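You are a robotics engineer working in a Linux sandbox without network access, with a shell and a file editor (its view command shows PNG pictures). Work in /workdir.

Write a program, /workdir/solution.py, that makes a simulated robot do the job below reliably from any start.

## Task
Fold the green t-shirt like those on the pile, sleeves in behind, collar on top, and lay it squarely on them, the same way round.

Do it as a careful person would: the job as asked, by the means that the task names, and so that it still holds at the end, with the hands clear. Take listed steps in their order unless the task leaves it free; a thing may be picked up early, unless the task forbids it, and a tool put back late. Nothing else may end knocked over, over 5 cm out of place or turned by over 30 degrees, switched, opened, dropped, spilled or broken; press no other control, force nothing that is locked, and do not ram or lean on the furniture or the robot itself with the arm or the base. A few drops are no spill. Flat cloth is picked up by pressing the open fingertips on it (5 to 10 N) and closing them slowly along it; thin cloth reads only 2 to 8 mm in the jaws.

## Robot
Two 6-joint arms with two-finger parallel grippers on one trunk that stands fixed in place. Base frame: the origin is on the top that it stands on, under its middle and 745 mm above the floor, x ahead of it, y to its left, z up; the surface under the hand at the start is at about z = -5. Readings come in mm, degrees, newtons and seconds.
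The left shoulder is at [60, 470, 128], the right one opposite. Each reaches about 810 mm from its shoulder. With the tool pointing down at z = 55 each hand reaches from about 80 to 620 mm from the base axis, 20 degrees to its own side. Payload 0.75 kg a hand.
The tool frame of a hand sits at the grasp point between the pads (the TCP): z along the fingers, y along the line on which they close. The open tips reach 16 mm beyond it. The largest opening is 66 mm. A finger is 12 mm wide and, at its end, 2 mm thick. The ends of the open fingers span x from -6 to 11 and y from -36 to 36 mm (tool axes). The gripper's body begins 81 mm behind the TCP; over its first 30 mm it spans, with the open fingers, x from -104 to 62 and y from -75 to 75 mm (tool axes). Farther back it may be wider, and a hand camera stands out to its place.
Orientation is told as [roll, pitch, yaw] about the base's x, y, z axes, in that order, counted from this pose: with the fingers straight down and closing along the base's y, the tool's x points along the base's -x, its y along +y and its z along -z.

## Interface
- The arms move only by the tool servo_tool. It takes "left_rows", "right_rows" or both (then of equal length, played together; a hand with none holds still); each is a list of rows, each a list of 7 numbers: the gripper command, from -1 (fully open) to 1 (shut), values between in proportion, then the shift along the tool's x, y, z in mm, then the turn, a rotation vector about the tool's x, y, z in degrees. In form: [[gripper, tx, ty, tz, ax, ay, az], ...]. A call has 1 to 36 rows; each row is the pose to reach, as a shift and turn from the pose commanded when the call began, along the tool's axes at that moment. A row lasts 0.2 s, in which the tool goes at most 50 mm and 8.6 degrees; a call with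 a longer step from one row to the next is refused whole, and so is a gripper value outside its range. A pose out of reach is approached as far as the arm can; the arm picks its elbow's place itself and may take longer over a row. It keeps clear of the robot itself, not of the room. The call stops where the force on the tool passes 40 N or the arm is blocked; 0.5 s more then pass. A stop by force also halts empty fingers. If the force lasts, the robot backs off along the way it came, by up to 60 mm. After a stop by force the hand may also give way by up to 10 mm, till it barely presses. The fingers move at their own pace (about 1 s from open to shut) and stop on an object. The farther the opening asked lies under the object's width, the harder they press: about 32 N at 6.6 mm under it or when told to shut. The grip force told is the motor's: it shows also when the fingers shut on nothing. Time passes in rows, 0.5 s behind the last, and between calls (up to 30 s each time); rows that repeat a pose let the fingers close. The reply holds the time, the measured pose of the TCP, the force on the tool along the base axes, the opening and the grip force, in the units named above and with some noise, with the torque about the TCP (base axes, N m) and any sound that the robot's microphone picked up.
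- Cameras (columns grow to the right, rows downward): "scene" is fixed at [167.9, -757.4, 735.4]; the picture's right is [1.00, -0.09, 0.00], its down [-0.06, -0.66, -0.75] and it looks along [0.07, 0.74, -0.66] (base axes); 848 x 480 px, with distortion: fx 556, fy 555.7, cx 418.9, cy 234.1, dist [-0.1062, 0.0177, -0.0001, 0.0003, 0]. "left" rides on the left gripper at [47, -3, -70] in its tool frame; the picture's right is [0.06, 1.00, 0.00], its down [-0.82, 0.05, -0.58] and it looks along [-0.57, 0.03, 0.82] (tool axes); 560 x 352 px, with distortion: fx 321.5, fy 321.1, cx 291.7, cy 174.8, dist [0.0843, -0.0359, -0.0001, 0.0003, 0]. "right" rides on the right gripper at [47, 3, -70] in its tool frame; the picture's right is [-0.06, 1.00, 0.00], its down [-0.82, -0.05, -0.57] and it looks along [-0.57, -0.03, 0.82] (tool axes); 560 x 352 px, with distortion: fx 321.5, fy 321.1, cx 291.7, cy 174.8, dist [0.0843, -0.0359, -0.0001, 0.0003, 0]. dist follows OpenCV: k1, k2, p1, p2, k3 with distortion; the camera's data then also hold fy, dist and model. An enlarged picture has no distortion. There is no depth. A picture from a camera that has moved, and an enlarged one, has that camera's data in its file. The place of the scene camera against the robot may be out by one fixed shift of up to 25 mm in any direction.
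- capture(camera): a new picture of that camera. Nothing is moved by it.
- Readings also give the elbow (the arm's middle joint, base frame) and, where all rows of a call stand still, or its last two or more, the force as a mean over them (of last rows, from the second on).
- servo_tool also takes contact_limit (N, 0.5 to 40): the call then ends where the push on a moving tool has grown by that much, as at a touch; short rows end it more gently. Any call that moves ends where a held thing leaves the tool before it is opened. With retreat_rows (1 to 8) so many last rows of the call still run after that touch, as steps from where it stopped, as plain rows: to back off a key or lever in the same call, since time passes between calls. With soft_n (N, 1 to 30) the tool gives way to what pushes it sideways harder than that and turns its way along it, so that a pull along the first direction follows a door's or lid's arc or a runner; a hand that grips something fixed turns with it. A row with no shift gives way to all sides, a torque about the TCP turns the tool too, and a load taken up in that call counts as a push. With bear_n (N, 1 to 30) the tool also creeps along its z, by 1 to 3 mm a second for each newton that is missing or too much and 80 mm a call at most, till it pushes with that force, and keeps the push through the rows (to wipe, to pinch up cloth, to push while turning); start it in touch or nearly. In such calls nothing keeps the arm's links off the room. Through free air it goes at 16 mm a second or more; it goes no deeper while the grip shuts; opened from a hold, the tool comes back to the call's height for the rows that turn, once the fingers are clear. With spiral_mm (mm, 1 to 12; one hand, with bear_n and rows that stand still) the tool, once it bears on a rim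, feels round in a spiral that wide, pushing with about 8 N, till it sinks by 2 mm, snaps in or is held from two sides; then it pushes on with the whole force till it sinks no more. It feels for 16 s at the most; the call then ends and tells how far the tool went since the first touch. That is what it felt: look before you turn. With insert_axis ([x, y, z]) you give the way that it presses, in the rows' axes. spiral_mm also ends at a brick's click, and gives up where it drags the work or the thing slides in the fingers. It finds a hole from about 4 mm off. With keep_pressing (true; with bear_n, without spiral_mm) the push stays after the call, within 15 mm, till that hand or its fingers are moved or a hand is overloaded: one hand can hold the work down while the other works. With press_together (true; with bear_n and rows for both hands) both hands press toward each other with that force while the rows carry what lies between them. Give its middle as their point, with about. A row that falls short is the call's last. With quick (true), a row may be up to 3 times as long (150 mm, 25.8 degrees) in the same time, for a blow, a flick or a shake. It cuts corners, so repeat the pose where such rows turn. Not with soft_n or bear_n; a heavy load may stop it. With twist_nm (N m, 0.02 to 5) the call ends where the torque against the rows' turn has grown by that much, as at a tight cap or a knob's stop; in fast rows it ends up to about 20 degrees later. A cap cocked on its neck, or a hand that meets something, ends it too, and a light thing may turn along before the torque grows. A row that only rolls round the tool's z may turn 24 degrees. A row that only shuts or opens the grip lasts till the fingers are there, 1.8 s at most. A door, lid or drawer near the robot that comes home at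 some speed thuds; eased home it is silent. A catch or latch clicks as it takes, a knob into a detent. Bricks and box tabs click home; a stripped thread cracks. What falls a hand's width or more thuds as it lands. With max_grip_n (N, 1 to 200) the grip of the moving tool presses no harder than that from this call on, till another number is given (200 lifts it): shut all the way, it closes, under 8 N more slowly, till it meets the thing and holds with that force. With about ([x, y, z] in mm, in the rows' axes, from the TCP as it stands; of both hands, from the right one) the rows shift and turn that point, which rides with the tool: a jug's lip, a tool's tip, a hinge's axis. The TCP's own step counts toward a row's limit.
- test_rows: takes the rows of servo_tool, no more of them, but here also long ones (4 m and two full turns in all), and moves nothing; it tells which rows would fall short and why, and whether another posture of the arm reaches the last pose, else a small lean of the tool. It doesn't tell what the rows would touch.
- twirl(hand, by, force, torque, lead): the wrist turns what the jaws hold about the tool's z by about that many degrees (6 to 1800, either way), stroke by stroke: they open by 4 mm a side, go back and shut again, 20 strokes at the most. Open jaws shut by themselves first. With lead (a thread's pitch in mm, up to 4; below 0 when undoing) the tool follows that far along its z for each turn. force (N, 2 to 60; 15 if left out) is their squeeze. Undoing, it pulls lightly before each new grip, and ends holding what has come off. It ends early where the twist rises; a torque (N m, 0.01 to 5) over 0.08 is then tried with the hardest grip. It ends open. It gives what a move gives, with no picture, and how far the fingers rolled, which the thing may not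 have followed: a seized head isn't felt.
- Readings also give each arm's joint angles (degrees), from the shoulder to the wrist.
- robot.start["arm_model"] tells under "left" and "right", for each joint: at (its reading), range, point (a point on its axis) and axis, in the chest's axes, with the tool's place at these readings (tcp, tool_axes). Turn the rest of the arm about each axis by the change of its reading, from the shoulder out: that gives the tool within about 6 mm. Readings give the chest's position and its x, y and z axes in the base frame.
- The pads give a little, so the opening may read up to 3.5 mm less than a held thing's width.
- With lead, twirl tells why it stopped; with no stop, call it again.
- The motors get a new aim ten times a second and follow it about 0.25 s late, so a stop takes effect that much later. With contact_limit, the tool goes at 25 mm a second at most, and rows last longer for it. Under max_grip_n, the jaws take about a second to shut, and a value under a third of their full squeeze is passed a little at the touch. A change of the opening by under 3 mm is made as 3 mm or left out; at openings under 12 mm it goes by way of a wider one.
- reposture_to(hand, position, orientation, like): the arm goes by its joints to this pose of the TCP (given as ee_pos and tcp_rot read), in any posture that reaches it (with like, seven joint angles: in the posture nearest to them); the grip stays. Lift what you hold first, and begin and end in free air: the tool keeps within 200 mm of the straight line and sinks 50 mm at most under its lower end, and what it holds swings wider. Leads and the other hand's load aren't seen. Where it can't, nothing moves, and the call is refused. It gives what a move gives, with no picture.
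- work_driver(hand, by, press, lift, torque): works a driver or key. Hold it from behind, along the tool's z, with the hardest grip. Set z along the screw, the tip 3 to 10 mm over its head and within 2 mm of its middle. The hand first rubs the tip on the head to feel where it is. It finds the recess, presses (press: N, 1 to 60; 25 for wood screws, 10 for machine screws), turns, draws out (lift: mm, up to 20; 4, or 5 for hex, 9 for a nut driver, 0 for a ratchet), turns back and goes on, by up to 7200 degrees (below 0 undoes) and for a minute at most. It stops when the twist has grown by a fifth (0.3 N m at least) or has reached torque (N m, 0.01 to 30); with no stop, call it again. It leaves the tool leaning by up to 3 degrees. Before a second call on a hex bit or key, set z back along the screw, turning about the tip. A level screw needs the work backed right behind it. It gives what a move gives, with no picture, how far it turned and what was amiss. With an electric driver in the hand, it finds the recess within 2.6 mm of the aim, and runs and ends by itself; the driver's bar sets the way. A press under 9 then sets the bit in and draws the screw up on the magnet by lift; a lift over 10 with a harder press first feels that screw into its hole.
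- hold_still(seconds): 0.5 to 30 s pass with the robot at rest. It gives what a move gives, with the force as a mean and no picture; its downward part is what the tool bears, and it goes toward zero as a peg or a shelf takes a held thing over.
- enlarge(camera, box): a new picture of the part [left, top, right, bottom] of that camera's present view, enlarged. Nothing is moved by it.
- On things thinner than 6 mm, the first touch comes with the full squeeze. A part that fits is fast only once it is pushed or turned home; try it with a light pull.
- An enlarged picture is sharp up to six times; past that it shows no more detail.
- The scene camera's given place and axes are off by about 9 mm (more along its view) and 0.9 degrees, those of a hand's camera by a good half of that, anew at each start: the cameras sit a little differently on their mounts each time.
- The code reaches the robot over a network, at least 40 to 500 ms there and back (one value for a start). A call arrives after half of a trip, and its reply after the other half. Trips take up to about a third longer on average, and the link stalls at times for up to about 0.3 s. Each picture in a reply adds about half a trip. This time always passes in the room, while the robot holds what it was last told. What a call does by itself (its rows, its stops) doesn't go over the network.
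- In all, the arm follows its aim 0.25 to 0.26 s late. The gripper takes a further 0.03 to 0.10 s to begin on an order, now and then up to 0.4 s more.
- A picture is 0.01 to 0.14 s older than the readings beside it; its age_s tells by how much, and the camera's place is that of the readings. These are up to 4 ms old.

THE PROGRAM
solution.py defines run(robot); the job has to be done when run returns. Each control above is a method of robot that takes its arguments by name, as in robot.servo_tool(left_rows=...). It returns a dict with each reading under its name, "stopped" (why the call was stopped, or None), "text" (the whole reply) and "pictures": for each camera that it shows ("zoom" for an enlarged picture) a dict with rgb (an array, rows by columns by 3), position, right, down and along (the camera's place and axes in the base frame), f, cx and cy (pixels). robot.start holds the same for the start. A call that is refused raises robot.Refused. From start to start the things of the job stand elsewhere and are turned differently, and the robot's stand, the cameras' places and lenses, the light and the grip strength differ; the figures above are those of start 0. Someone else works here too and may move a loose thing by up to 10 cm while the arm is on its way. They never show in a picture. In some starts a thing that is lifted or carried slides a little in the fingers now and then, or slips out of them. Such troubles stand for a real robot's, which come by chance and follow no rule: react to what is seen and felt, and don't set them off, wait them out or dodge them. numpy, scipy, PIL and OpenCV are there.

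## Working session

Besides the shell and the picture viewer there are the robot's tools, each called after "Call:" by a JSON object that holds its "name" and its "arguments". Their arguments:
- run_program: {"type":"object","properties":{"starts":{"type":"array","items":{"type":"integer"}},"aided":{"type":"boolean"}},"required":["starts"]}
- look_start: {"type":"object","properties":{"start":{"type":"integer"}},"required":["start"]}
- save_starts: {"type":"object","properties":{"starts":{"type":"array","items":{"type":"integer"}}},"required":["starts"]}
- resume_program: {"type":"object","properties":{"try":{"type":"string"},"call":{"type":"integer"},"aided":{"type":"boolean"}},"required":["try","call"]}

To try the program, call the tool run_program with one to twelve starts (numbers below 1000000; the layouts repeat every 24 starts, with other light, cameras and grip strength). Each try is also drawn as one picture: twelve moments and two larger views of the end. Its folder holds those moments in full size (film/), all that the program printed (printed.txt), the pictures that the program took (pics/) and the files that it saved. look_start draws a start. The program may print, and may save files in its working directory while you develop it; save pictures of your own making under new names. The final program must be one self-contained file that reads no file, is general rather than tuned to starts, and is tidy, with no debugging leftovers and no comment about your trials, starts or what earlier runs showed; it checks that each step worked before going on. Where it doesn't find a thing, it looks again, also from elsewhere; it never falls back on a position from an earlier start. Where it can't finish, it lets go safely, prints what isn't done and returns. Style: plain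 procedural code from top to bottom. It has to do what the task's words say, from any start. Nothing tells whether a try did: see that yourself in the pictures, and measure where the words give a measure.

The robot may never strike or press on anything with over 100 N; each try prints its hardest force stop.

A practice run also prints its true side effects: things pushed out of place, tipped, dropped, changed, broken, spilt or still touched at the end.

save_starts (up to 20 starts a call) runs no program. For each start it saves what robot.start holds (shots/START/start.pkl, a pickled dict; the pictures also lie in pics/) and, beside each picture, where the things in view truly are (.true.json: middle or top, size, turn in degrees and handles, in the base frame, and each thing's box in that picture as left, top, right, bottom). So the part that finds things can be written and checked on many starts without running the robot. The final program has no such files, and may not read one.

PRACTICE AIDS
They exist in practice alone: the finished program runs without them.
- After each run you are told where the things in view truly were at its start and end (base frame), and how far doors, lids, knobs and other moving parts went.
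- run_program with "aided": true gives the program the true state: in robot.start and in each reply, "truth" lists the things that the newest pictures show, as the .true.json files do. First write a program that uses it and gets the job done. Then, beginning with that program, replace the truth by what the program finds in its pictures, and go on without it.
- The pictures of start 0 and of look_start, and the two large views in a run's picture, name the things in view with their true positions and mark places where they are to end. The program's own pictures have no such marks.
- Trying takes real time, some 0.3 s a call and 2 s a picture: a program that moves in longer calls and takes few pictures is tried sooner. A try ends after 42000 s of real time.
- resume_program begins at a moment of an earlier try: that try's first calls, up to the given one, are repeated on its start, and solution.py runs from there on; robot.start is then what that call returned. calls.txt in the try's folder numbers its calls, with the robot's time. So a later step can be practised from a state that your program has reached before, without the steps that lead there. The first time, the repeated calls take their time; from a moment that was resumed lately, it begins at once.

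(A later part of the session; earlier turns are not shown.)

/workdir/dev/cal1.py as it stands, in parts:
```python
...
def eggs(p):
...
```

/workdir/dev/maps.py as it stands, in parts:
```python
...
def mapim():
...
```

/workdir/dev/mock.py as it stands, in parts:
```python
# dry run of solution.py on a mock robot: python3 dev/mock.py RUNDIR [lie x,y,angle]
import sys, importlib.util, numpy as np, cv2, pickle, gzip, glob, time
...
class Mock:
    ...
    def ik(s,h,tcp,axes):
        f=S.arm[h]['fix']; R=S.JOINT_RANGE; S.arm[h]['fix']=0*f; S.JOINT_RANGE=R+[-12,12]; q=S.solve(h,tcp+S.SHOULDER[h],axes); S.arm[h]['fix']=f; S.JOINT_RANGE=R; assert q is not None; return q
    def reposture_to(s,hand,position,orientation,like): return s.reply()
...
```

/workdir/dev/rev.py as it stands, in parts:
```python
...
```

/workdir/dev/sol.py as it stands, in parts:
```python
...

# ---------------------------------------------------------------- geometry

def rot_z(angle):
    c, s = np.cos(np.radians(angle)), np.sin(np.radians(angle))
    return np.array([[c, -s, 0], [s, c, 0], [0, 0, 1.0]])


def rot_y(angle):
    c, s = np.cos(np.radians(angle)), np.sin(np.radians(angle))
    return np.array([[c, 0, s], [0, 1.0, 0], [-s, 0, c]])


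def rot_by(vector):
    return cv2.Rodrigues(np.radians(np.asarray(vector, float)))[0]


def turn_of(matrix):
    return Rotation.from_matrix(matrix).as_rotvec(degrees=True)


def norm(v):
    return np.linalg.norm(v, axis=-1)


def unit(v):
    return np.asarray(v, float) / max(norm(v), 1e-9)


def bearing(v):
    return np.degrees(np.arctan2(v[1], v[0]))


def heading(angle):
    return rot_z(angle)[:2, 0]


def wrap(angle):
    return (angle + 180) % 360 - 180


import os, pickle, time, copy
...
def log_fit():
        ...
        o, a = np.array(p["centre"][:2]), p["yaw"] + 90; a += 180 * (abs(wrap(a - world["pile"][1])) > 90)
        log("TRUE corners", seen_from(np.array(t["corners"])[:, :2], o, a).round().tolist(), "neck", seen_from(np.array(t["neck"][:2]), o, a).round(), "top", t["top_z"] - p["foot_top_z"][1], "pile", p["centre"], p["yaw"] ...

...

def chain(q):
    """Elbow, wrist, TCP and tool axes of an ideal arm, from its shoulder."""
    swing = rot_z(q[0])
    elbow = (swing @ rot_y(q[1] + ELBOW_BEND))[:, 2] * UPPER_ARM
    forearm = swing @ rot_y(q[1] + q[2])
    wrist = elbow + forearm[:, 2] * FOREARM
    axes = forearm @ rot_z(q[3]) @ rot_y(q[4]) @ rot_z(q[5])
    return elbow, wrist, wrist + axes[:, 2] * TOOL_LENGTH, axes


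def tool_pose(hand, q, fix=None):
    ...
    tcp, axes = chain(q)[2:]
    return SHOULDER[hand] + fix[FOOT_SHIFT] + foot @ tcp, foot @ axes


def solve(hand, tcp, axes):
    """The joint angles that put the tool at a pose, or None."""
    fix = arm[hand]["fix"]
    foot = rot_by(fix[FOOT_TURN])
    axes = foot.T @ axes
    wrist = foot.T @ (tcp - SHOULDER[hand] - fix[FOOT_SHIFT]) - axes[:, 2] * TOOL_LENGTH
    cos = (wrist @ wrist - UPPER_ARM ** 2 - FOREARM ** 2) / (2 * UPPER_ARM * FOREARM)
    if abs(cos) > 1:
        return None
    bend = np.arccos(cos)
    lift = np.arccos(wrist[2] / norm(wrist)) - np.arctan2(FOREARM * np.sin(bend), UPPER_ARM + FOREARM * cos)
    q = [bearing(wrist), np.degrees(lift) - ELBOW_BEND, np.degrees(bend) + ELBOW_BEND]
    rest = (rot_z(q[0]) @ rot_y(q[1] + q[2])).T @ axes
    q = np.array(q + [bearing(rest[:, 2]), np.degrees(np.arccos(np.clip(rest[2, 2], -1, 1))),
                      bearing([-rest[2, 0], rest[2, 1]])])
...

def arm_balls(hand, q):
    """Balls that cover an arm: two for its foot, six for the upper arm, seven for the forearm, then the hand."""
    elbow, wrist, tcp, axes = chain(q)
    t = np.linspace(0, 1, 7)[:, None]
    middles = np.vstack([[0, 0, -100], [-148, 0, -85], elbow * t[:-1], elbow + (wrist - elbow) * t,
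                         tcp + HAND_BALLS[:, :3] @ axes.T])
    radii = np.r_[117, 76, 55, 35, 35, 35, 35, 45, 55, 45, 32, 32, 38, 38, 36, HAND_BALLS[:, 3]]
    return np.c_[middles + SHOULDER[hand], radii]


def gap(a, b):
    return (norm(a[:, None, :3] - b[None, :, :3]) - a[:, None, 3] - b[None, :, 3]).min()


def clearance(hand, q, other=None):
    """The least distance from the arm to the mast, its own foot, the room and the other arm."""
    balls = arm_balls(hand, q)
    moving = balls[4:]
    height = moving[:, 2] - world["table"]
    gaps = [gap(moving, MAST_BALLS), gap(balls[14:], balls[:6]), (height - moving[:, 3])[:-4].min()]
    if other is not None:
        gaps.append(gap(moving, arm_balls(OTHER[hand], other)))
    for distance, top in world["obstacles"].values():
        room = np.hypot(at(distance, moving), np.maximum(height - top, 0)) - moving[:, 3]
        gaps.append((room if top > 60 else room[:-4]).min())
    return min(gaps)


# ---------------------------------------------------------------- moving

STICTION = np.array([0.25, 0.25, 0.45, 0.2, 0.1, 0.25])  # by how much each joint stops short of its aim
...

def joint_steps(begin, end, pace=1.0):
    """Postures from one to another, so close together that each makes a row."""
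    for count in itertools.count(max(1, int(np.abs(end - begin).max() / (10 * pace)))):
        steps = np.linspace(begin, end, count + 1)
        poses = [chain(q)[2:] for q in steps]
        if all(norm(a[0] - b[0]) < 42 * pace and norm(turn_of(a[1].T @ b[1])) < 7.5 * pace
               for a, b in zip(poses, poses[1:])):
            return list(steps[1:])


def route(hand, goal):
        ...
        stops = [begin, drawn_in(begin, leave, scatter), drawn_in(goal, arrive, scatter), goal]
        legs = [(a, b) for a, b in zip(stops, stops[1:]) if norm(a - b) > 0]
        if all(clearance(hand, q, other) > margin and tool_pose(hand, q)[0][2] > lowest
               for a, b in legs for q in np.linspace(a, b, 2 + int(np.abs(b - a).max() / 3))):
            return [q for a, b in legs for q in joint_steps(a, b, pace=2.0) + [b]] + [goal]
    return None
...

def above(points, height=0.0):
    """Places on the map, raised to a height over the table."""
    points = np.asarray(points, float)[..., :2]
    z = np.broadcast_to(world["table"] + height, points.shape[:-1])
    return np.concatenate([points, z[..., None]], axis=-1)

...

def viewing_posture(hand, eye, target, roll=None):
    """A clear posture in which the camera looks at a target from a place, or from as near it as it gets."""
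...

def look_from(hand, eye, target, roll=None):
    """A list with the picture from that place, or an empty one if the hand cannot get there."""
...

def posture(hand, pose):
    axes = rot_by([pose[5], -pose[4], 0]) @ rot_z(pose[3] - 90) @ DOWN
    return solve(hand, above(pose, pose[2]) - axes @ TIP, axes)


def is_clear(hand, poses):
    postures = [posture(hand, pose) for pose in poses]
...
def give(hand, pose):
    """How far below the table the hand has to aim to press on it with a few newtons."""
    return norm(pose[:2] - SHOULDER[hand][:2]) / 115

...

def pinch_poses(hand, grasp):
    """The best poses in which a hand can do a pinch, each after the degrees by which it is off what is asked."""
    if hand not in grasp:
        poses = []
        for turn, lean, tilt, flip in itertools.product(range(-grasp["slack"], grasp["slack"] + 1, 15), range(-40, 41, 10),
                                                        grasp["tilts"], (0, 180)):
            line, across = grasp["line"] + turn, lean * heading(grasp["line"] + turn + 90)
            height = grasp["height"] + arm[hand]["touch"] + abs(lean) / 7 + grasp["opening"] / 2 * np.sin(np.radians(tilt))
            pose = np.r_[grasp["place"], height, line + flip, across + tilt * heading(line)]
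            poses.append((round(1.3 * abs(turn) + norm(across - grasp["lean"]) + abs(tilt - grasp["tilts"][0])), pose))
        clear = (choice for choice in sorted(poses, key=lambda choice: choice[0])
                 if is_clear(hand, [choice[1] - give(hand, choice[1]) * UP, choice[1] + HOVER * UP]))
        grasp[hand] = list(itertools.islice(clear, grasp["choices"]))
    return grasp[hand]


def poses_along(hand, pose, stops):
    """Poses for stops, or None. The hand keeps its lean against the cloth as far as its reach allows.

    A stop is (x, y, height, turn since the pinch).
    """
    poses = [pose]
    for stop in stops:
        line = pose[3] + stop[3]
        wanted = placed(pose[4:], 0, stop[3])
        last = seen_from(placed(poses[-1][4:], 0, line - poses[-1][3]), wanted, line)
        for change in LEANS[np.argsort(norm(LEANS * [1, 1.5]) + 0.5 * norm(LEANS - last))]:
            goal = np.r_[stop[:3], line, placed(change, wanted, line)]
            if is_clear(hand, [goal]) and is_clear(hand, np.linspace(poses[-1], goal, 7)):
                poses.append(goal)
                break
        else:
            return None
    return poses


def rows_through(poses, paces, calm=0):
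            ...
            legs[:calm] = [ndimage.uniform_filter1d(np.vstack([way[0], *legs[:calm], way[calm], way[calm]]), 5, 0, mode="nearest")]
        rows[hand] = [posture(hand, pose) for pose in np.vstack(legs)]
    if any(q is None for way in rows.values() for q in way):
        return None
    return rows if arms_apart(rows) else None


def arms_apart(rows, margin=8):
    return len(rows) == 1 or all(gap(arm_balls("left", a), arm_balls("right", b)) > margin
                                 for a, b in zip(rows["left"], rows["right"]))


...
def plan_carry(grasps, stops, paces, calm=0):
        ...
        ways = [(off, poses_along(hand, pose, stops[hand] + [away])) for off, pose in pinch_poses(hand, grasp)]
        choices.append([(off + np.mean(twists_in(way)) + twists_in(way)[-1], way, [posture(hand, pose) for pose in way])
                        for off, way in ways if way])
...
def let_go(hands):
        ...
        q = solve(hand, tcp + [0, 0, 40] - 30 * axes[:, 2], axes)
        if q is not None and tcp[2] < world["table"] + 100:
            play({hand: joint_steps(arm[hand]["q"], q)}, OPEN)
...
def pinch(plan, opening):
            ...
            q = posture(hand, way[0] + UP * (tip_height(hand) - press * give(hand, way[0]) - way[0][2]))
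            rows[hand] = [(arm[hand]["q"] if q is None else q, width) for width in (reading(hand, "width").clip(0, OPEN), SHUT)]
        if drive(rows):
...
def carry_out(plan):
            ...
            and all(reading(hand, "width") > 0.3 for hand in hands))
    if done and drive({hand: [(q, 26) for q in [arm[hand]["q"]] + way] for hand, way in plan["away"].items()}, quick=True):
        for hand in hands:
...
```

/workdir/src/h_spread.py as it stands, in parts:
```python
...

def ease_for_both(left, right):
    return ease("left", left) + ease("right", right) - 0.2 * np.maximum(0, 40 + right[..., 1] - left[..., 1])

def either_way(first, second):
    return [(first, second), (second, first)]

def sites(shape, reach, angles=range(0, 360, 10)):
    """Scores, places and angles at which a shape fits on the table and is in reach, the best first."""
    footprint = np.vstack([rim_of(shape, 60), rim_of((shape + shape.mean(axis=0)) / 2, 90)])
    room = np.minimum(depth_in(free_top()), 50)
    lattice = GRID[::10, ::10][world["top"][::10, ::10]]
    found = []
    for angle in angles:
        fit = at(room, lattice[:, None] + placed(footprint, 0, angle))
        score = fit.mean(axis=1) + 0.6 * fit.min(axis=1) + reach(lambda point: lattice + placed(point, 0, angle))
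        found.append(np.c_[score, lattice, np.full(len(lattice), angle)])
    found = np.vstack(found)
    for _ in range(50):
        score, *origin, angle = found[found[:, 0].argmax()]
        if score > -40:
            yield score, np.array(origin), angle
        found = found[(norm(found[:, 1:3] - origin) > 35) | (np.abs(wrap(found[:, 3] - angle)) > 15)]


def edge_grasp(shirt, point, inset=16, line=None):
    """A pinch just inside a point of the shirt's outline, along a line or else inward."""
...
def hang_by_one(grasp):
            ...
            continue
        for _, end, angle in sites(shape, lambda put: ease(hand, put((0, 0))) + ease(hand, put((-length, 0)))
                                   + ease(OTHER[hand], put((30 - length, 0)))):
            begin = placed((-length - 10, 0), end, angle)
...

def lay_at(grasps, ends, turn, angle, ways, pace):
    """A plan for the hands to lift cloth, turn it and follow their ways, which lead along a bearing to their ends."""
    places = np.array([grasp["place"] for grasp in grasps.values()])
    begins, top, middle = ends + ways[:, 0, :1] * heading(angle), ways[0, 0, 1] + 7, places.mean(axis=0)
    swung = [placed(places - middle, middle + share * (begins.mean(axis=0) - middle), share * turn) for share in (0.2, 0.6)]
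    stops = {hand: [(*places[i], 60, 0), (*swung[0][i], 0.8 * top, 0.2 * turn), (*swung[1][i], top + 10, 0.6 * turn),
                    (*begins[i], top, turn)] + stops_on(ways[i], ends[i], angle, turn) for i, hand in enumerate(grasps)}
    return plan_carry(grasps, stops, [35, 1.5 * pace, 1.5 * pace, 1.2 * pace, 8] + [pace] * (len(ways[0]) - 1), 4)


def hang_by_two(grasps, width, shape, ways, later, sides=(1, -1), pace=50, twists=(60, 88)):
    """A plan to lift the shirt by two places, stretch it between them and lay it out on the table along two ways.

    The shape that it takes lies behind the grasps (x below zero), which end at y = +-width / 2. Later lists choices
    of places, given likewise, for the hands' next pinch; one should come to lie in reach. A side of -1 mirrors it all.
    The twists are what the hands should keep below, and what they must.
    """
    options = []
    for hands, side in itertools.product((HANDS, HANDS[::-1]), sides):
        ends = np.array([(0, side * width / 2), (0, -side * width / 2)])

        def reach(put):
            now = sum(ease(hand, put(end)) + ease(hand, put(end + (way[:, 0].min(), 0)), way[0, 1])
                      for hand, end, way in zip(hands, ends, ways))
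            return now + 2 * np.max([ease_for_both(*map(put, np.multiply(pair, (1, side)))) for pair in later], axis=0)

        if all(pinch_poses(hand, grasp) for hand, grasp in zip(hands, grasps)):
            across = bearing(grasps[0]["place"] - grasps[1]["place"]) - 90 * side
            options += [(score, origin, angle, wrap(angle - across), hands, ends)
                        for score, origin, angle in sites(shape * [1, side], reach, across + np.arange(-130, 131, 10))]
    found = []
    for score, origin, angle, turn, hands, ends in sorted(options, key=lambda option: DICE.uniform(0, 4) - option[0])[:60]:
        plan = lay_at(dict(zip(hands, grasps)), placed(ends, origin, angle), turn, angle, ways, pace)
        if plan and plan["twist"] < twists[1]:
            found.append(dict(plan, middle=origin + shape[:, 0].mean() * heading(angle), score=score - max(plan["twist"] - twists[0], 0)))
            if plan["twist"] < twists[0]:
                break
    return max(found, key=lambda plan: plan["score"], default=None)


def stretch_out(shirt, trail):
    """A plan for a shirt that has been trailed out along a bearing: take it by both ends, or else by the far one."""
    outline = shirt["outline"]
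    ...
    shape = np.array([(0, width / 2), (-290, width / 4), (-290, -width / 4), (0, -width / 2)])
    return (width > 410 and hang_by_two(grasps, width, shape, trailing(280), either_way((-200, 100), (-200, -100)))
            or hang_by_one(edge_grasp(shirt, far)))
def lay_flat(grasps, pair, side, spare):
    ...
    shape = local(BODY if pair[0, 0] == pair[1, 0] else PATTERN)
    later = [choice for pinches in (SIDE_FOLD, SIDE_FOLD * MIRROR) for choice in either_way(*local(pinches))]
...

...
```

```bash
cd /workdir && cp -r src dev/src_034 && cp dev/sol.py dev/sol_old.py && python3 - <<'E'
exec(open('dev/sub.py').read())
A,B,C,D,F='src/a_head.py','src/b_arm.py','src/c_move.py','src/d_cam.py','src/f_carry.py'
s=open(A).read(); i=s.index('# ---------------------------------------------------------------- geometry')
open(A,'w').write(s[:i]+'''# ---------------------------------------------------------------- geometry
# These functions, and those of the arm model, also take whole arrays of angles, points or postures.

def heading(angle):
    radians = np.radians(angle).T
    return np.array([np.cos(radians), np.sin(radians)]).T


def bearing(v):
    return np.degrees(np.arctan2(v[..., 1], v[..., 0]))


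def wrap(angle):
    return (angle + 180) % 360 - 180


def rot_z(angle):
    c, s = heading(angle).T
    return np.array([[c, s, 0 * c], [-s, c, 0 * c], [0 * c, 0 * c, 1 + 0 * c]]).T


def rot_y(angle):
    return np.roll(rot_z(angle), (-1, -1), axis=(-1, -2))


def rot_by(vector):
    return Rotation.from_rotvec(np.reshape(vector, (-1, 3)), degrees=True).as_matrix().reshape(*np.shape(vector), 3)


def inverse(matrix):
    return matrix.swapaxes(-1, -2)


def turn_of(matrix):
    return Rotation.from_matrix(matrix).as_rotvec(degrees=True)


def norm(v):
    return np.linalg.norm(v, axis=-1)


def unit(v):
    return v / np.maximum(norm(v), 1e-9)[..., None]


def placed(points, origin, angle):
    """Points of a flat shape that is turned by an angle and put at a place."""
    points = np.asarray(points, float)
    return origin + points[..., :1] * heading(angle) + points[..., 1:] * heading(angle + 90)


def seen_from(points, origin, angle):
    """The reverse of placed."""
    return placed(np.subtract(points, origin), 0, -angle)


def joined(*parts):
    """Arrays side by side along their last axis, each repeated as needed along the others."""
    shape = np.broadcast_shapes(*(np.shape(part)[:-1] for part in parts))
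    return np.concatenate([np.broadcast_to(part, shape + np.shape(part)[-1:]) for part in parts], axis=-1)


''')
setfn(D,'placed',''); setfn(D,'seen_from','')
setfn(D,'above','''
def above(points, height=0.0):
    """Places on the map, raised to a height over the table."""
    return joined(points[..., :2], np.add(world["table"], height)[..., None])
''')
setfn(B,'chain','''
def chain(q):
    """Elbow, wrist, TCP and tool axes of an ideal arm, from its shoulder."""
    swing = rot_z(q[..., 0])
    elbow = (swing @ rot_y(q[..., 1] + ELBOW_BEND))[..., 2] * UPPER_ARM
    forearm = swing @ rot_y(q[..., 1] + q[..., 2])
    wrist = elbow + forearm[..., 2] * FOREARM
    axes = forearm @ rot_z(q[..., 3]) @ rot_y(q[..., 4]) @ rot_z(q[..., 5])
    return elbow, wrist, wrist + axes[..., 2] * TOOL_LENGTH, axes
''')
sub(B,'fix[FOOT_SHIFT] + foot @ tcp,','fix[FOOT_SHIFT] + tcp @ foot.T,')
setfn(B,'solve','''
def solve(hand, tcp, axes):
    """The joint angles that put the tool at a pose; not a number where it is out of reach."""
    fix = arm[hand]["fix"]
    foot = rot_by(fix[FOOT_TURN])
    wrist = (tcp - axes[..., 2] * TOOL_LENGTH - SHOULDER[hand] - fix[FOOT_SHIFT]) @ foot
    cos = np.clip((norm(wrist) ** 2 - UPPER_ARM ** 2 - FOREARM ** 2) / (2 * UPPER_ARM * FOREARM), -1, 1)
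    swing, bend = bearing(wrist), np.degrees(np.arccos(cos))
    lift = np.degrees(np.arccos(wrist[..., 2] / norm(wrist))) - bearing(FOREARM * heading(bend) + (UPPER_ARM, 0))
    rest = inverse(foot @ rot_z(swing) @ rot_y(lift + bend)) @ axes
    q = np.stack([swing, lift - ELBOW_BEND, bend + ELBOW_BEND, bearing(rest[..., 2]),
                  np.degrees(np.arccos(rest[..., 2, 2].clip(-1, 1))), -bearing(-rest[..., 2, :])], axis=-1)
    return np.where(np.all(q == q.clip(*JOINT_RANGE.T), axis=-1, keepdims=True), q, np.nan)
''')
setfn(B,'arm_balls','''
def arm_balls(hand, q):
    """Balls that cover an arm: two for its foot, six for the upper arm, seven for the forearm, then the hand."""
    *points, axes = chain(q)
    elbow, wrist, tcp = (point[..., None, :] for point in points)
    t = np.linspace(0, 1, 7)[:, None]
    middles = np.concatenate([0 * tcp + [[0, 0, -100], [-148, 0, -85]], elbow * t[:-1], elbow + (wrist - elbow) * t,
                              tcp + HAND_BALLS[:, :3] @ inverse(axes)], axis=-2)
    radii = np.r_[117, 76, 55, 35, 35, 35, 35, 45, 55, 45, 32, 32, 38, 38, 36, HAND_BALLS[:, 3]]
    return joined(middles + SHOULDER[hand], radii[:, None])
''')
setfn(B,'gap','''
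def gap(a, b):
    """The least distance between two sets of balls."""
    squares = (norm(a[..., :3]) ** 2)[..., None] + (norm(b[..., :3]) ** 2)[..., None, :] - 2 * a[..., :3] @ inverse(b[..., :3])
    return ((np.sqrt(squares + 1e-6) - b[..., None, :, 3]).min(axis=-1) - a[..., 3]).min(axis=-1)
''')
setfn(B,'clearance','''
def clearance(hand, q, other=None):
    """The least distance from the arm to the mast, its own foot, the room and the other arm."""
    least, reached = np.full(q.shape[:-1], -np.inf), np.isfinite(q[..., 0])
    balls = arm_balls(hand, q[reached])
    moving = balls[:, 4:]
    height, radii = moving[..., 2] - world["table"], moving[..., 3]
    gaps = [gap(moving, MAST_BALLS), gap(balls[:, 14:], balls[:, :6]), (height - radii)[:, :-4].min(axis=1)]
    if other is not None:
        gaps.append(gap(moving, arm_balls(OTHER[hand], other)))
    for distance, top in world["obstacles"].values():
        room = np.hypot(at(distance, moving), np.maximum(height - top, 0)) - radii
        gaps.append((room if top > 60 else room[:, :-4]).min(axis=1))
    least[reached] = np.min(gaps, axis=0)
    return least
''')
setfn(C,'joint_steps','''
def joint_steps(begin, end, pace=1.0):
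    """Postures from one to another, so close together that each makes a row."""
    for count in itertools.count(max(1, int(np.abs(end - begin).max() / (10 * pace)))):
        steps = np.linspace(begin, end, count + 1)
        tcp, axes = chain(steps)[2:]
        if norm(np.diff(tcp, axis=0)).max() < 42 * pace and norm(turn_of(inverse(axes[:-1]) @ axes[1:])).max() < 7.5 * pace:
            return list(steps[1:])
''')
sub(C,'''        legs = [(a, b) for a, b in zip(stops, stops[1:]) if norm(a - b) > 0]
        if all(clearance(hand, q, other) > margin and tool_pose(hand, q)[0][2] > lowest
               for a, b in legs for q in np.linspace(a, b, 2 + int(np.abs(b - a).max() / 3))):
''','''        legs = [(a, b) for a, b in zip(stops, stops[1:]) if norm(a - b) > 0]
        way = np.vstack([goal] + [np.linspace(a, b, 2 + int(np.abs(b - a).max() / 3)) for a, b in legs])
        if clearance(hand, way, other).min() > margin and tool_pose(hand, way)[0][:, 2].min() > lowest:
''')
setfn(D,'viewing_posture','''
def viewing_posture(hand, eye, target, roll):
    """A clear posture in which the camera looks at a target from a place, or from as near it as it gets."""
    offset, mount = arm[hand]["mount"]
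    home = SHOULDER[hand] + np.r_[unit((target - SHOULDER[hand])[:2]) * 300, 250]
    for share in np.linspace(0, 0.8, 9):
        place = eye + (home - eye) * share
        along = unit(target - place)
        right = unit(np.cross(rot_z(np.arange(0, 360, 15))[..., 0], along))
        axes = joined(right[..., None], np.cross(along, right)[..., None], along[:, None]) @ mount.T
        q = solve(hand, place - axes @ offset, axes)
        q = q[(q[:, 4] > 25) & (np.abs(q[:, 3]) < 100) & (clearance(hand, q) > 30)]
        if len(q):
            return q[np.abs(q[:, 5] - roll).argmin()]
    return None
''')
sub(D,'def look_from(hand, eye, target, roll=None)','def look_from(hand, eye, target, roll)')
setfn(F,'posture','''
def posture(hand, pose):
    axes = rot_by(pose[..., :2:-1] * [1, -1, 0]) @ rot_z(pose[..., 3] - 90) @ DOWN
    return solve(hand, above(pose, pose[..., 2]) - axes @ TIP, axes)
''')
setfn(F,'is_clear','''
def is_clear(hand, begin, end, steps):
    """Whether the hand gets from one pose to another without touching anything or flipping its wrist."""
    q = posture(hand, np.linspace(begin, end, steps + 1))
    return (clearance(hand, q) > 8).all(axis=0) & (np.abs(np.diff(q, axis=0)) < 60).all(axis=(0, -1))
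''')
sub(F,'norm(pose[:2] - SHOULDER[hand][:2]) / 115','norm(pose[:2] - SHOULDER[hand][:2]) / 115')
setfn(F,'pinch_poses','''
def pinch_poses(hand, grasp):
    """The best poses in which a hand can do a pinch, each after the degrees by which it is off what is asked."""
    if hand not in grasp:
        turn, lean, tilt, flip = np.array(list(itertools.product(
            range(-grasp["slack"], grasp["slack"] + 1, 15), range(-40, 41, 10), grasp["tilts"], (0, 180)))).T
        line = grasp["line"] + turn
        height = grasp["height"] + arm[hand]["touch"] + np.abs(lean) / 7 + grasp["opening"] / 2 * np.sin(np.radians(tilt))
        poses = joined(grasp["place"], np.c_[height, line + flip], placed(np.c_[tilt, lean], 0, line))
        off = 1.3 * np.abs(turn) + norm(lean[:, None] * heading(line + 90) - grasp["lean"]) + np.abs(tilt - tilt[0])
        clear = is_clear(hand, poses - give(hand, poses[0]) * UP, poses + HOVER * UP, 1)
        grasp[hand] = sorted(zip(off[clear].round(), poses[clear]), key=lambda choice: choice[0])[:grasp["choices"]]
    return grasp[hand]
''')
setfn(F,'poses_along','''
def poses_along(hand, pose, stops):
    """Poses for stops, or None. The hand keeps its lean against the cloth as far as its reach allows.

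    A stop is (x, y, height, turn since the pinch).
    """
    stops, leans = np.array(stops)[:, None], placed(LEANS, pose[4:], pose[3])
    goals = joined(stops + (0, 0, 0, pose[3]), placed(leans, 0, stops[..., 3]))
    clear = clearance(hand, posture(hand, goals)) > 8
    poses, last = [pose], 0
    for choices, allowed in zip(goals, clear):
        order = np.argsort(norm(LEANS * [1, 1.5]) + 0.5 * norm(LEANS - LEANS[last]))
        batches = np.split(order[allowed[order]], [4]) if clear.any(axis=1).all() else []
        last = next((i for batch in batches for i in batch[is_clear(hand, poses[-1], choices[batch], 6)]), None)
        if last is None:
            return None
        poses.append(choices[last])
    return poses
''')
sub(F,'''        rows[hand] = [posture(hand, pose) for pose in np.vstack(legs)]
    if any(q is None for way in rows.values() for q in way):
        return None
    return rows if arms_apart(rows) else None''','''        rows[hand] = posture(hand, np.vstack(legs))
    return rows if np.isfinite(list(rows.values())).all() and arms_apart(rows) else None''')
setfn(F,'arms_apart','''
def arms_apart(rows, margin=8):
    return len(rows) == 1 or gap(*(arm_balls(hand, rows[hand]) for hand in HANDS)).min() > margin
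''')
sub(F,'[posture(hand, pose) for pose in way])','posture(hand, np.array(way)))')
sub(F,'if q is not None and tcp[2]','if np.isfinite(q[0]) and tcp[2]')
sub(F,'arm[hand]["q"] if q is None else q','arm[hand]["q"] if np.isnan(q[0]) else q')
sub(F,'[arm[hand]["q"]] + way]','(arm[hand]["q"], *way)]')
sub('dev/mock.py','assert q is not None','assert np.isfinite(q[0])')
E
dev/build.sh; cat > /tmp/t.py <<'E'
exec(open('/workdir/dev/ld.py').read())
import sol_old as O
s=state('033_start30','shirt',0)
for h in HANDS: O.arm[h].update(arm[h])
O.world.update(world)
R=np.random.default_rng(0); P=R.uniform([-200,-300,0,0,-40,-40],[500,400,400,360,40,40],(3000,6))
t=time.time(); q=posture('left',P); t1=time.time(); c=clearance('left',q); print(t1-t,time.time()-t1,np.isfinite(c).mean())
t=time.time(); q0=[O.posture('left',p) for p in P]; c0=np.array([-np.inf if x is None else O.clearance('left',x) for x in q0]); print(time.time()-t)
m=np.isfinite(c0); print((m==np.isfinite(c)).all(),np.abs(c[m]-c0[m]).max(),np.abs(q[m]-[x for x in q0 if x is not None]).max())
t=time.time(); [clearance('left',posture('left',p)) for p in P[:300]]; print((time.time()-t)/300)
t=time.time(); [placed(PATTERN,(1,2),30.) for p in P]; t1=time.time(); [O.placed(PATTERN,(1,2),30.) for p in P]; print(t1-t,time.time()-t1)
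E
python3 /tmp/t.py
```

```text
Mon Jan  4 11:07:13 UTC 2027
0.0037009716033935547 0.031197071075439453 0.46166666666666667
0.3454594612121582
True 6.75797409144252e-08 3.481659405224491e-13
0.0004071474075317383
0.027922868728637695 0.0197598934173584
```

```bash
cd /workdir && python3 - <<'E'
exec(open('dev/sub.py').read())
setfn('src/a_head.py','norm','''
def norm(v):
    return np.sqrt(np.einsum("...i,...i", v, v))
''')
E
dev/build.sh; cat >> /tmp/t.py <<'E'
import cProfile,pstats
pr=cProfile.Profile(); pr.enable(); [clearance('left',q[:600]) for _ in range(100)]; pr.disable(); pstats.Stats(pr).sort_stats('tottime').print_stats(7)
E
python3 /tmp/t.py | cut -c1-150
```

```text
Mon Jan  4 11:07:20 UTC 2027
0.0028841495513916016 0.021325349807739258 0.46166666666666667
0.3399059772491455
True 6.758072856882791e-08 3.481659405224491e-13
0.00037356456120808917
0.02875971794128418 0.020064830780029297
         34001 function calls in 0.263 seconds

   Ordered by: internal time
   List reduced from 79 to 7 due to restriction <7>

   ncalls  tottime  percall  cumtime  percall filename:lineno(function)
      200    0.075    0.000    0.132    0.001 /workdir/dev/sol.py:232(gap)
      900    0.054    0.000    0.054    0.000 {method 'reduce' of 'numpy.ufunc' objects}
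      300    0.030    0.000    0.038    0.000 /workdir/dev/sol.py:370(at)
      100    0.021    0.000    0.263    0.003 /workdir/dev/sol.py:238(clearance)
      100    0.017    0.000    0.063    0.001 /workdir/dev/sol.py:221(arm_balls)
      100    0.013    0.000    0.033    0.000 /workdir/dev/sol.py:190(chain)
      400    0.006    0.000    0.006    0.000 {built-in method numpy._core._multiarray_umath.c_einsum}
```

```bash
cd /workdir && cat > dev/ideal.py <<'E'
# ideal.py worlds(3,12,..|all) reps [v] : plans the whole job on idealised cloth; draws the last chain of each world if v
__name__='x'; exec(open('/workdir/dev/rev.py').read())
import collections, multiprocessing as mp
def load(k):
    if os.path.exists(f'/workdir/cache/world{k}.pkw'): loadw(k)
    else:
        d=sorted(f for f in glob.glob(f'/workdir/runs/*_start{k}') if glob.glob(f+'/state_*_shirt.pkz'))[-1].split('/')[-1]; state(d,'shirt',0); o=world['obstacles']
        if int(d[:3])<33: o['things']=(np.maximum(o['things'][0]-22,0),150)
        o['pile']=distance_to(pile_cells(0)),48
    for key in [k for k in world if isinstance(k,tuple)]: del world[key]
def mk(polys,eggs=None):
    m=np.zeros(GRID.shape[:2],np.uint8)
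    for p in polys: cv2.fillPoly(m,[((np.array(p)[:,::-1]+EXTENT)/CELL).astype(np.int32)],1)
    m=largest_part((m>0)&SEEN())
    return dict(mask=m,outline=outline_of(m),middle=GRID[m].mean(0),outside=distance_to(m),area=m.sum()*4,eggs=eggs,print=np.tile(eggs[0],(99,1)) if eggs else np.zeros((0,2)))
SEEN=getattr(sol,'in_sight',free_top)
_lf=sol.lay_flat
def lf(grasps,pair,side,spare):
    p=_lf(grasps,pair,side,spare); return p and dict(p,pair=pair,side=side)
sol.lay_flat=lf; S={}; sol.lies_face_up=lambda s,l:S['up']
def rec(sh):
    if S.get('lie') is None or sh['area']>113000 and sh['eggs']: return None
    lie,miss=refined(sh,S['lie'],1 if len(S['lie'])>3 else .1); return lie if miss<6 else None
sol.recognise=rec; sol.find_hem=lambda sh:None
def from_lie(): l=S['lie']; return mk(layers_of(l),(on_table(EGGS,l),l[2]) if S['up'] and len(l)==3 else None)
def fit2(a,b): t=bearing(b[0]-b[1])-bearing(a[0]-a[1]); return placed(-a.mean(0),b.mean(0),t),t
def chain_(k,seed,ims=None):
    R=np.random.default_rng(seed); S.clear(); pl=world['pile']; c=np.array([100,-190*np.sign(pl[0][1])])
    sh=mk([c+90*heading(np.arange(0,360,30)+seed)]); last={}; names=[]; out=[]
    while len(names)<9:
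        t=time.time(); L=[]; sol.log=lambda *a:L.append(' '.join(map(str,a))); WHY.clear()
        try: name,p=sol.next_step(sh,last,names)
        except Trouble: name,p='NONE',None
        out.append(f"{name.split()[0]}{len(p['grasps']) if name=='stretch' else ''}({round(p['twist']) if p else ''},{round(p.get('score',0)) if p else ''},{time.time()-t:.0f}s)")
        if ims is not None:
            im,px=mapim(); cv2.polylines(im,[np.array([px(q) for q in sh['outline']])],True,(0,90,0),3)
            for h,w in p['poses'].items() if p else (): col=(255,0,255) if h=='left' else (255,128,0); cv2.polylines(im,[np.array([px(q) for q in w])],False,col,3); cv2.circle(im,px(w[0]),7,col,-1)
            ims.append((im[140:640,200:700],f'{k} {name}'))
        if not p or names and (name=='shake' or len(p['grasps'])==1): return out+['FAILED',str(dict(WHY))]+[l for l in L if l[:4] in('OPTI','CHOR')]
        names.append(name); last=dict(p,name=name); a,b=(np.array([w[i][:2] for w in p['poses'].values()]) for i in (0,-1)); b=b+R.normal(0,5,b.shape)
        if name=='shake': sh=mk([placed([(10,20),(-380,90),(-480,0),(-380,-90),(10,-20)],b[0],p['trail'])]); continue
        if name=='onto the pile': return out
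        if name in('stretch','again'):
            if name=='stretch': S.update(up=R.random()<.5); first=R.integers(2)
            else: m0=np.sign(S['lie'][3]); first=int(norm(a-on_table(HEM*[1,-m0],S['lie'])).argmin())
            for m in (1,-1):
                ch=np.array([HEM,SLEEVE_TIP*MIRROR])*[1,m]; o,t=fit2(ch,b[[first,1-first]]); n=wrap(bearing(ch[1]-ch[0])-90*m)
                if (placed(EGGS,o,t)-b.mean(0))@(p['middle']-b.mean(0))>0: break
            if name=='again' and np.sign(n)!=m0: S['up']=not S['up']
            S['lie']=np.r_[o,t,n,ch[0]@heading(n)]; sh=from_lie()
        elif 'pair' in p:
            t=bearing(b[0]-b[1])-90; t+=180*(heading(t)@(b.mean(0)-p['middle'])<0); t-=bearing(p['pair'][0]-p['pair'][1])-90
            S.update(lie=np.r_[placed(-p['pair'].mean(0),b.mean(0),t),t],up=S['up']==(p['side']>0)); sh=from_lie()
        else:
            o,t=fit2(a,b); e=placed(sh['eggs'][0],o,t),sh['eggs'][1]+t; S['lie']=None
            sh=mk([placed(box(-263 if name=='sides in' else -66,160,88 if name=='sides in' else 95),*e)],e)
    return out+['LONG']
exec(open('/workdir/dev/why.py').read())
def job(k):
    load(k); ims=[] if len(sys.argv)>3 else None; r=[chain_(k,s,ims) for s in eval(sys.argv[2])]
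    for o in r: print(k,*o,flush=True)
    return ims
if len(sys.argv)>2:
    K=[3,12,15,18,24,25,30,32,34,35,38,40,41,44,46,47,0,1,2,4,5,6,7,9,13,19,21] if sys.argv[1]=='all' else eval(sys.argv[1]+',')
    if len(sys.argv)>3: I=sum(map(job,K),[]); show([i[0] for i in I],7,250,[i[1] for i in I])
    else:
        for i in (0,1):
            if os.fork()==0: list(map(job,K[i::2])); os._exit(0)
        os.wait(); os.wait()
E
cat > dev/why.py <<'E'
# exec after ld.py: counts why plan_carry fails
import collections
WHY=collections.Counter()
def _wrap(n,key):
    f=getattr(sol,n)
    def g(*a,**k):
        r=f(*a,**k)
        if not r: WHY[key(*a)]+=1
        return r
    setattr(sol,n,g)
def _stop(h,pose,stops):
    st=np.array(stops)[:,None]; c=(clearance(h,posture(h,joined(st+(0,0,0,pose[3]),placed(placed(LEANS,pose[4:],pose[3]),0,st[...,3]))))>8).any(1); return h[0]+(str(c.argmin()) if not c.all() else 'leg')
_wrap('passes_mast',lambda *a:'mast'); _wrap('poses_along',_stop if os.environ.get('WHY') else lambda h,*a:h[0]); _wrap('arms_apart',lambda *a:'arms'); _wrap('pinch_poses',lambda h,g:h[0]+'pinch'); _wrap('plan_carry',lambda *a:'all')
E
python3 - <<'E'
exec(open('dev/sub.py').read())
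H='src/h_spread.py'
setfn(H,'ease','''
def ease(hand, points, height=0):
    """Zero where a hand gets with its fingers upright, and down to -100 the more it has to lean to get there."""
    key = hand, round(height / 140)
    if key not in world:
        poses = joined(GRID[7::15, 7::15, None], [10 + 140 * key[1]], np.arange(0, 180, 45)[:, None])
        need = np.full(poses.shape[:-1], 100.0)
        for lean, flip in itertools.product(LEANS[:None if key[1] else 49:3], (0, 180)):
            todo = need == 100
            clear = clearance(hand, posture(hand, joined(poses[todo] + (0, 0, 0, flip), lean))) > 8
            need[todo] = np.where(clear, norm(lean) * (0.6 if key[1] else 1.5), 100)
        world[key] = cv2.resize(np.float32(-need.mean(axis=-1) ** 2 / 100), GRID.shape[:2])
    return at(world[key], points)
''')
E
dev/build.sh; export OMP_NUM_THREADS=1; time WHY=1 python3 dev/ideal.py 3,12,34,47 "range(3)" | cut -c1-400
```

```text
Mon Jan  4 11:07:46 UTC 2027
12 shake(55,0,1s) stretch1(55,0,2s) FAILED {'lpinch': 2, 'mast': 60, 'all': 60, 'rleg': 2}
12 shake(55,0,0s) stretch1(55,0,1s) FAILED {'lpinch': 2, 'mast': 60, 'all': 61, 'rleg': 5}
12 shake(55,0,0s) stretch1(55,0,0s) FAILED {'lpinch': 2, 'mast': 60, 'all': 60, 'rleg': 2}
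3 shake(55,0,1s) stretch2(40,16,2s) shake(55,0,3s) FAILED {'lpinch': 6, 'mast': 251, 'all': 269, 'lleg': 10, 'l7': 3, 'l6': 10, 'l5': 3, 'l2': 4, 'l3': 2, 'rleg': 8} OPTION shoulders -1 None OPTION left side -1 None OPTION collar -1 None OPTION shoulders 1 None OPTION left side 1 None OPTION collar 1 None
3 shake(55,0,0s) stretch2(40,17,0s) shoulders(85,-63,4s) shake(40,0,0s) FAILED {'rleg': 2}
3 shake(55,0,0s) stretch2(40,16,0s) shake(55,0,1s) FAILED {'lpinch': 4, 'mast': 111, 'all': 114, 'lleg': 1, 'l2': 1, 'rleg': 8} OPTION shoulders 1 None OPTION left side 1 None OPTION collar 1 None
47 shake(55,0,2s) stretch2(30,11,2s) again(55,0,2s) shoulders(70,-3,2s) sides(40,44,1s) in(20,0,0s) onto(70,0,2s)
47 shake(55,0,0s) stretch2(55,28,1s) again(20,30,3s) shoulders(55,6,2s) sides(20,47,1s) in(20,0,0s) onto(70,0,1s)
47 shake(55,0,0s) stretch2(30,11,1s) shake(55,0,1s) FAILED {'rpinch': 5, 'mast': 110, 'all': 110} OPTION shoulders 1 None OPTION left side 1 None OPTION collar 1 None
34 shake(55,0,2s) stretch2(30,56,2s) shoulders(55,14,3s) sides(30,35,1s) in(10,0,0s) onto(10,0,2s)
34 shake(55,0,0s) stretch2(30,54,0s) again(30,39,4s) shoulders(55,2,2s) sides(40,24,2s) in(40,0,0s) onto(10,0,2s)
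34 shake(55,0,0s) stretch2(30,56,0s) shoulders(20,-1,2s) sides(40,30,0s) in(30,0,0s) onto(10,0,2s)
real	0m37.925s
user	1m2.343s
sys	0m1.093s
```

```bash
cd /workdir && export OMP_NUM_THREADS=1; python3 dev/ideal.py 3,12,47 "(1,2)" v >/dev/null
```

```text
(no output)
```

View /workdir/v/m.png

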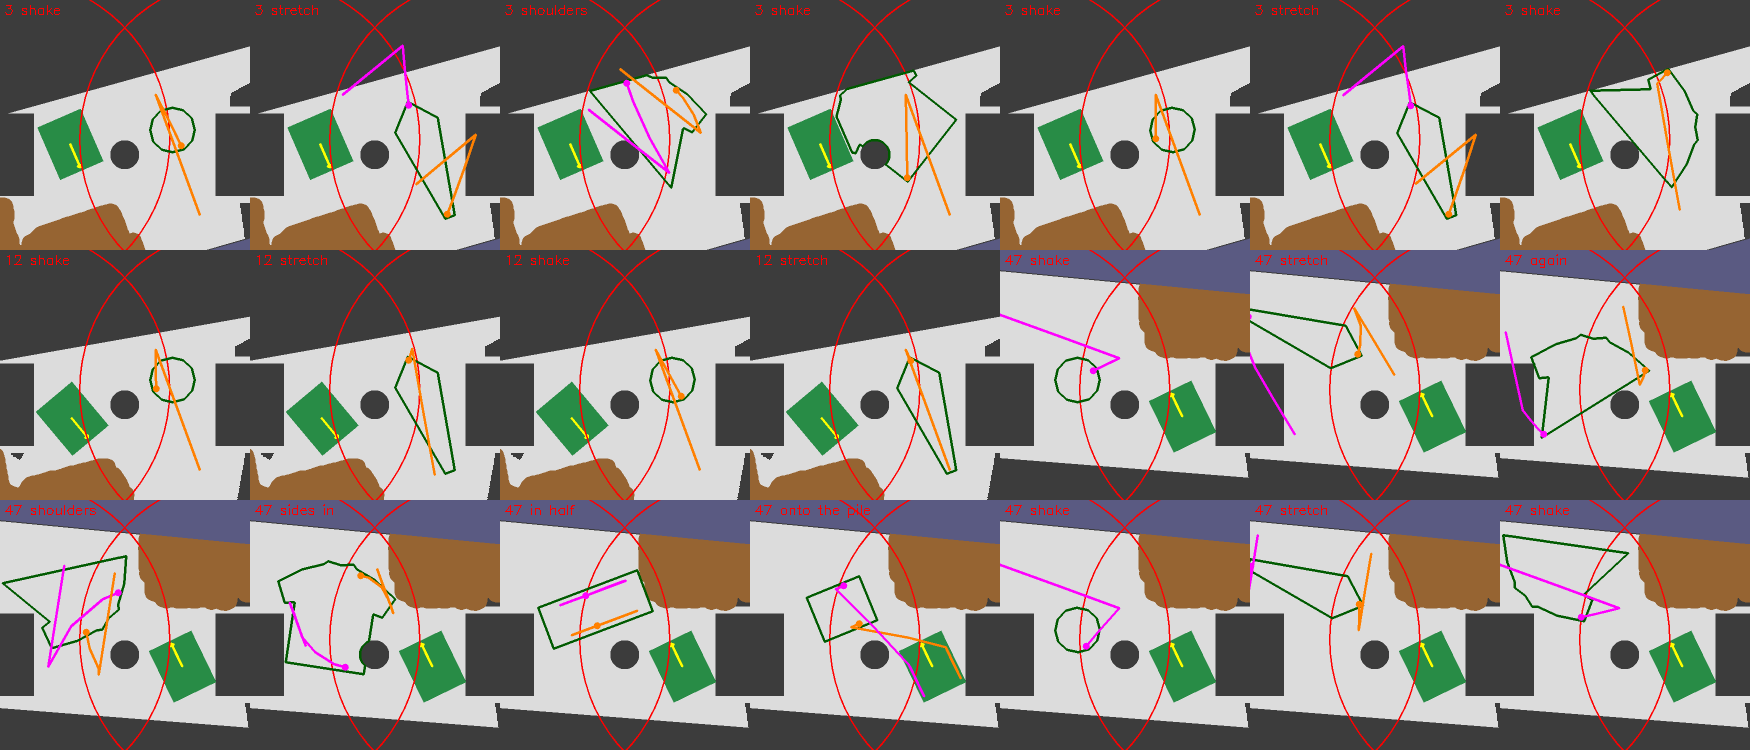

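```bash
cd /workdir && export OMP_NUM_THREADS=1; python3 - <<'E'
exec(open('dev/sub.py').read())
H,F,I='src/h_spread.py','src/f_carry.py','src/i_fold.py'
setfn(F,'passes_mast','''
def from_mast(first, second):
    """How far a straight edge of cloth between two points stays from the mast."""
    return gap(joined(np.linspace(first, second, 12, axis=-2)[..., :3], [0]), MAST_BALLS)


def passes_mast(stops):
    """Whether the cloth between the hands gets past the mast on their way."""
    ways = [np.linspace(way[:-1], way[1:], 8) for way in stops.values()]
    return np.all((from_mast(ways[0], ways[-1]) > 25) | (ways[0][..., 2] < 110))
''')
setfn(H,'ease_for_both','''
def ease_for_both(first, second):
    """The like for two hands at two places, whichever takes which."""
    return np.max([ease("left", left) + ease("right", right) - 0.2 * np.maximum(0, 40 + right[..., 1] - left[..., 1])
                   for left, right in ((first, second), (second, first))], axis=0)
''')
setfn(H,'either_way','')
setfn(H,'sites','''
def sites(shape, reach, angles=range(0, 360, 10)):
    """Scores, places and angles at which a shape fits on the table and is in reach, the best first."""
    footprint = np.vstack([rim_of(shape, 60), rim_of((shape + shape.mean(axis=0)) / 2, 90)])
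    room = np.minimum(depth_in(free_top()), 50)
    lattice = GRID[::10, ::10][world["top"][::10, ::10]]
    found = []
    for angle in angles:
        fit = at(room, lattice[:, None] + placed(footprint, 0, angle))
        fit = fit.mean(axis=1) + 0.6 * fit.min(axis=1)
        places = lattice[fit > -25]
        found.append(joined((fit[fit > -25] + reach(lambda point: placed(point, places, angle)))[:, None], places, [angle]))
    found = np.vstack(found)
    found = found[found[:, 0] > -110]
    while len(found):
        score, *origin, angle = found[found[:, 0].argmax()]
        yield score, np.array(origin), angle
        found = found[(norm(found[:, 1:3] - origin) > 35) | (np.abs(wrap(found[:, 3] - angle)) > 15)]
''')
sub(H,'''        for _, end, angle in sites(shape, lambda put: ease(hand, put((0, 0))) + ease(hand, put((-length, 0)))
                                   + ease(OTHER[hand], put((30 - length, 0)))):''','''        found = sites(shape, lambda put: ease(hand, put((0, 0))) + ease(hand, put((-length, 0)), length)
                      + 2 * ease_for_both(put((0, 0)), put((30 - length, 0))))
        for _, end, angle in itertools.islice(found, 100):''')
setfn(H,'lay_at','''
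def lay_at(grasps, ends, turn, angle, ways, pace):
    """A plan for the hands to lift cloth, turn it and follow their ways, which lead along a bearing to their ends."""
    places = np.array([grasp["place"] for grasp in grasps.values()])
    begins, top, middle = ends + ways[:, 0, :1] * heading(angle), ways[0, 0, 1] + 7, places.mean(axis=0)
    for detour in (0, 60, 120, 200):
        swung = [placed(places - middle, middle + share * (begins.mean(axis=0) - middle) + (detour, 0), share * turn)
                 for share in (0.2, 0.6)]
        stops = {hand: [(*places[i], 60, 0), (*swung[0][i], 0.8 * top, 0.2 * turn), (*swung[1][i], top + 10, 0.6 * turn),
                        (*begins[i], top, turn)] + stops_on(ways[i], ends[i], angle, turn) for i, hand in enumerate(grasps)}
        if passes_mast(stops):
            break
    return plan_carry(grasps, stops, [35, 1.5 * pace, 1.5 * pace, 1.2 * pace, 8] + [pace] * (len(ways[0]) - 1), 4)
''')
setfn(H,'hang_by_two','''
def hang_by_two(grasps, width, shape, ways, later, sides=(1, -1), pace=50, twists=(60, 88)):
    """A plan to lift the shirt by two places, stretch it between them and lay it out on the table along two ways.

    The shape that it takes lies behind the grasps (x below zero), which end at y = +-width / 2. Later lists pairs of
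    places, given likewise, for the hands' next pinch; one should come to lie in reach. A side of -1 mirrors it all.
    The twists are what the hands should keep below, and what they must.
    """
    options = []
    for hands, side in itertools.product((HANDS, HANDS[::-1]), sides):
        ends = np.array([(0, side * width / 2), (0, -side * width / 2)])

        def reach(put):
            backs = [put(end + (way[:, 0].min(), 0)) for end, way in zip(ends, ways)]
            now = sum(ease(hand, put(end)) + ease(hand, back, ways[0, 0, 1]) for hand, end, back in zip(hands, ends, backs))
            hanging = np.minimum(from_mast(*(above(back, 100) for back in backs)) - 60, 0) / 3
            return now + hanging + 2 * np.max([ease_for_both(*map(put, np.multiply(pair, (1, side)))) for pair in later], axis=0)

        if all(pinch_poses(hand, grasp) for hand, grasp in zip(hands, grasps)):
            across = bearing(grasps[0]["place"] - grasps[1]["place"]) - 90 * side
            found = itertools.islice(sites(shape * [1, side], reach, across + np.arange(-160, 161, 10)), 100)
            options += [(score + DICE.uniform(0, 4), origin, angle, wrap(angle - across), hands, ends) for score, origin, angle in found]
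    best = None
    for score, origin, angle, turn, hands, ends in sorted(options, reverse=True):
        if best and best["score"] > score:
            break
        plan = lay_at(dict(zip(hands, grasps)), placed(ends, origin, angle), turn, angle, ways, pace)
        if plan and plan["twist"] < twists[1]:
            plan.update(middle=origin + shape[:, 0].mean() * heading(angle), score=score - max(plan["twist"] - twists[0], 0))
            best = best if best and best["score"] > plan["score"] else plan
    return best
''')
sub(H,'either_way((-200, 100), (-200, -100))','[((-200, 100), (-200, -100))]')
sub(H,'[choice for pinches in (SIDE_FOLD, SIDE_FOLD * MIRROR) for choice in either_way(*local(pinches))]','local([SIDE_FOLD, SIDE_FOLD * MIRROR])')
sub(H,'either_way(*shoulders)','[shoulders]')
sub(H,'corner_near(shirt, place, (0, 0))','corner_near(shirt, place, np.zeros(2))')
E
dev/build.sh; time WHY=1 python3 dev/ideal.py 3,12,18,47 "range(4)" | cut -c1-400
```

```text
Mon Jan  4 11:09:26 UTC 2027
12 shake(55,0,2s) stretch2(30,31,1s) shake(55,0,0s) FAILED {}
12 shake(55,0,0s) stretch2(20,32,0s) shake(55,0,0s) FAILED {'rleg': 1}
12 shake(55,0,0s) stretch2(20,30,0s) shake(55,0,0s) FAILED {}
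12 shake(55,0,0s) stretch2(20,33,0s) shake(55,0,0s) FAILED {'rleg': 1}
47 shake(40,0,2s) stretch2(20,24,2s) shake(85,0,0s) FAILED {'lleg': 14, 'all': 4}
47 shake(40,0,0s) stretch2(20,27,1s) shake(40,0,0s) FAILED {'lleg': 1}
47 shake(40,0,0s) stretch2(20,27,1s) shake(85,0,0s) FAILED {'lleg': 14, 'all': 4}
47 shake(40,0,0s) stretch2(40,25,1s) again(10,25,2s) shake(40,0,0s) FAILED {'rpinch': 1, 'lpinch': 1, 'lleg': 2}
3 shake(55,0,2s) stretch2(30,27,1s) shake(70,0,0s) FAILED {}
3 shake(55,0,0s) stretch2(40,31,0s) again(0,-33,2s) shoulders(55,-43,2s) left(40,-55,4s) sides(10,27,0s) in(55,0,0s) onto(30,0,1s)
3 shake(55,0,0s) stretch2(30,26,0s) shake(70,0,0s) FAILED {'rleg': 1}
3 shake(55,0,0s) stretch2(30,25,0s) shake(55,0,0s) FAILED {'rleg': 1}
18 shake(55,0,2s) stretch2(40,34,1s) again(10,-3,7s) shoulders(70,-34,6s) sides(30,34,0s) in(30,0,0s) shake(55,0,0s) FAILED {'mast': 4, 'all': 4, 'rleg': 1}
18 shake(55,0,0s) stretch2(20,23,0s) again(0,-37,3s) shoulders(70,-56,2s) sides(30,24,1s) in(55,0,0s) shake(55,0,0s) FAILED {'mast': 4, 'all': 6, 'rleg': 6}
18 shake(55,0,0s) stretch2(30,34,0s) shoulders(70,-32,6s) sides(40,27,0s) shake(55,0,0s) FAILED {'arms': 72, 'all': 2}
18 shake(55,0,0s) stretch2(30,32,0s) again(20,9,1s) shake(55,0,0s) FAILED {'rleg': 1}
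real	0m51.137s
user	1m5.659s
sys	0m0.842s
```

```bash
cd /workdir && export OMP_NUM_THREADS=1; python3 dev/ideal.py 12,47,3,18 "(1,2)" v >/dev/null
```

```text
(no output)
```

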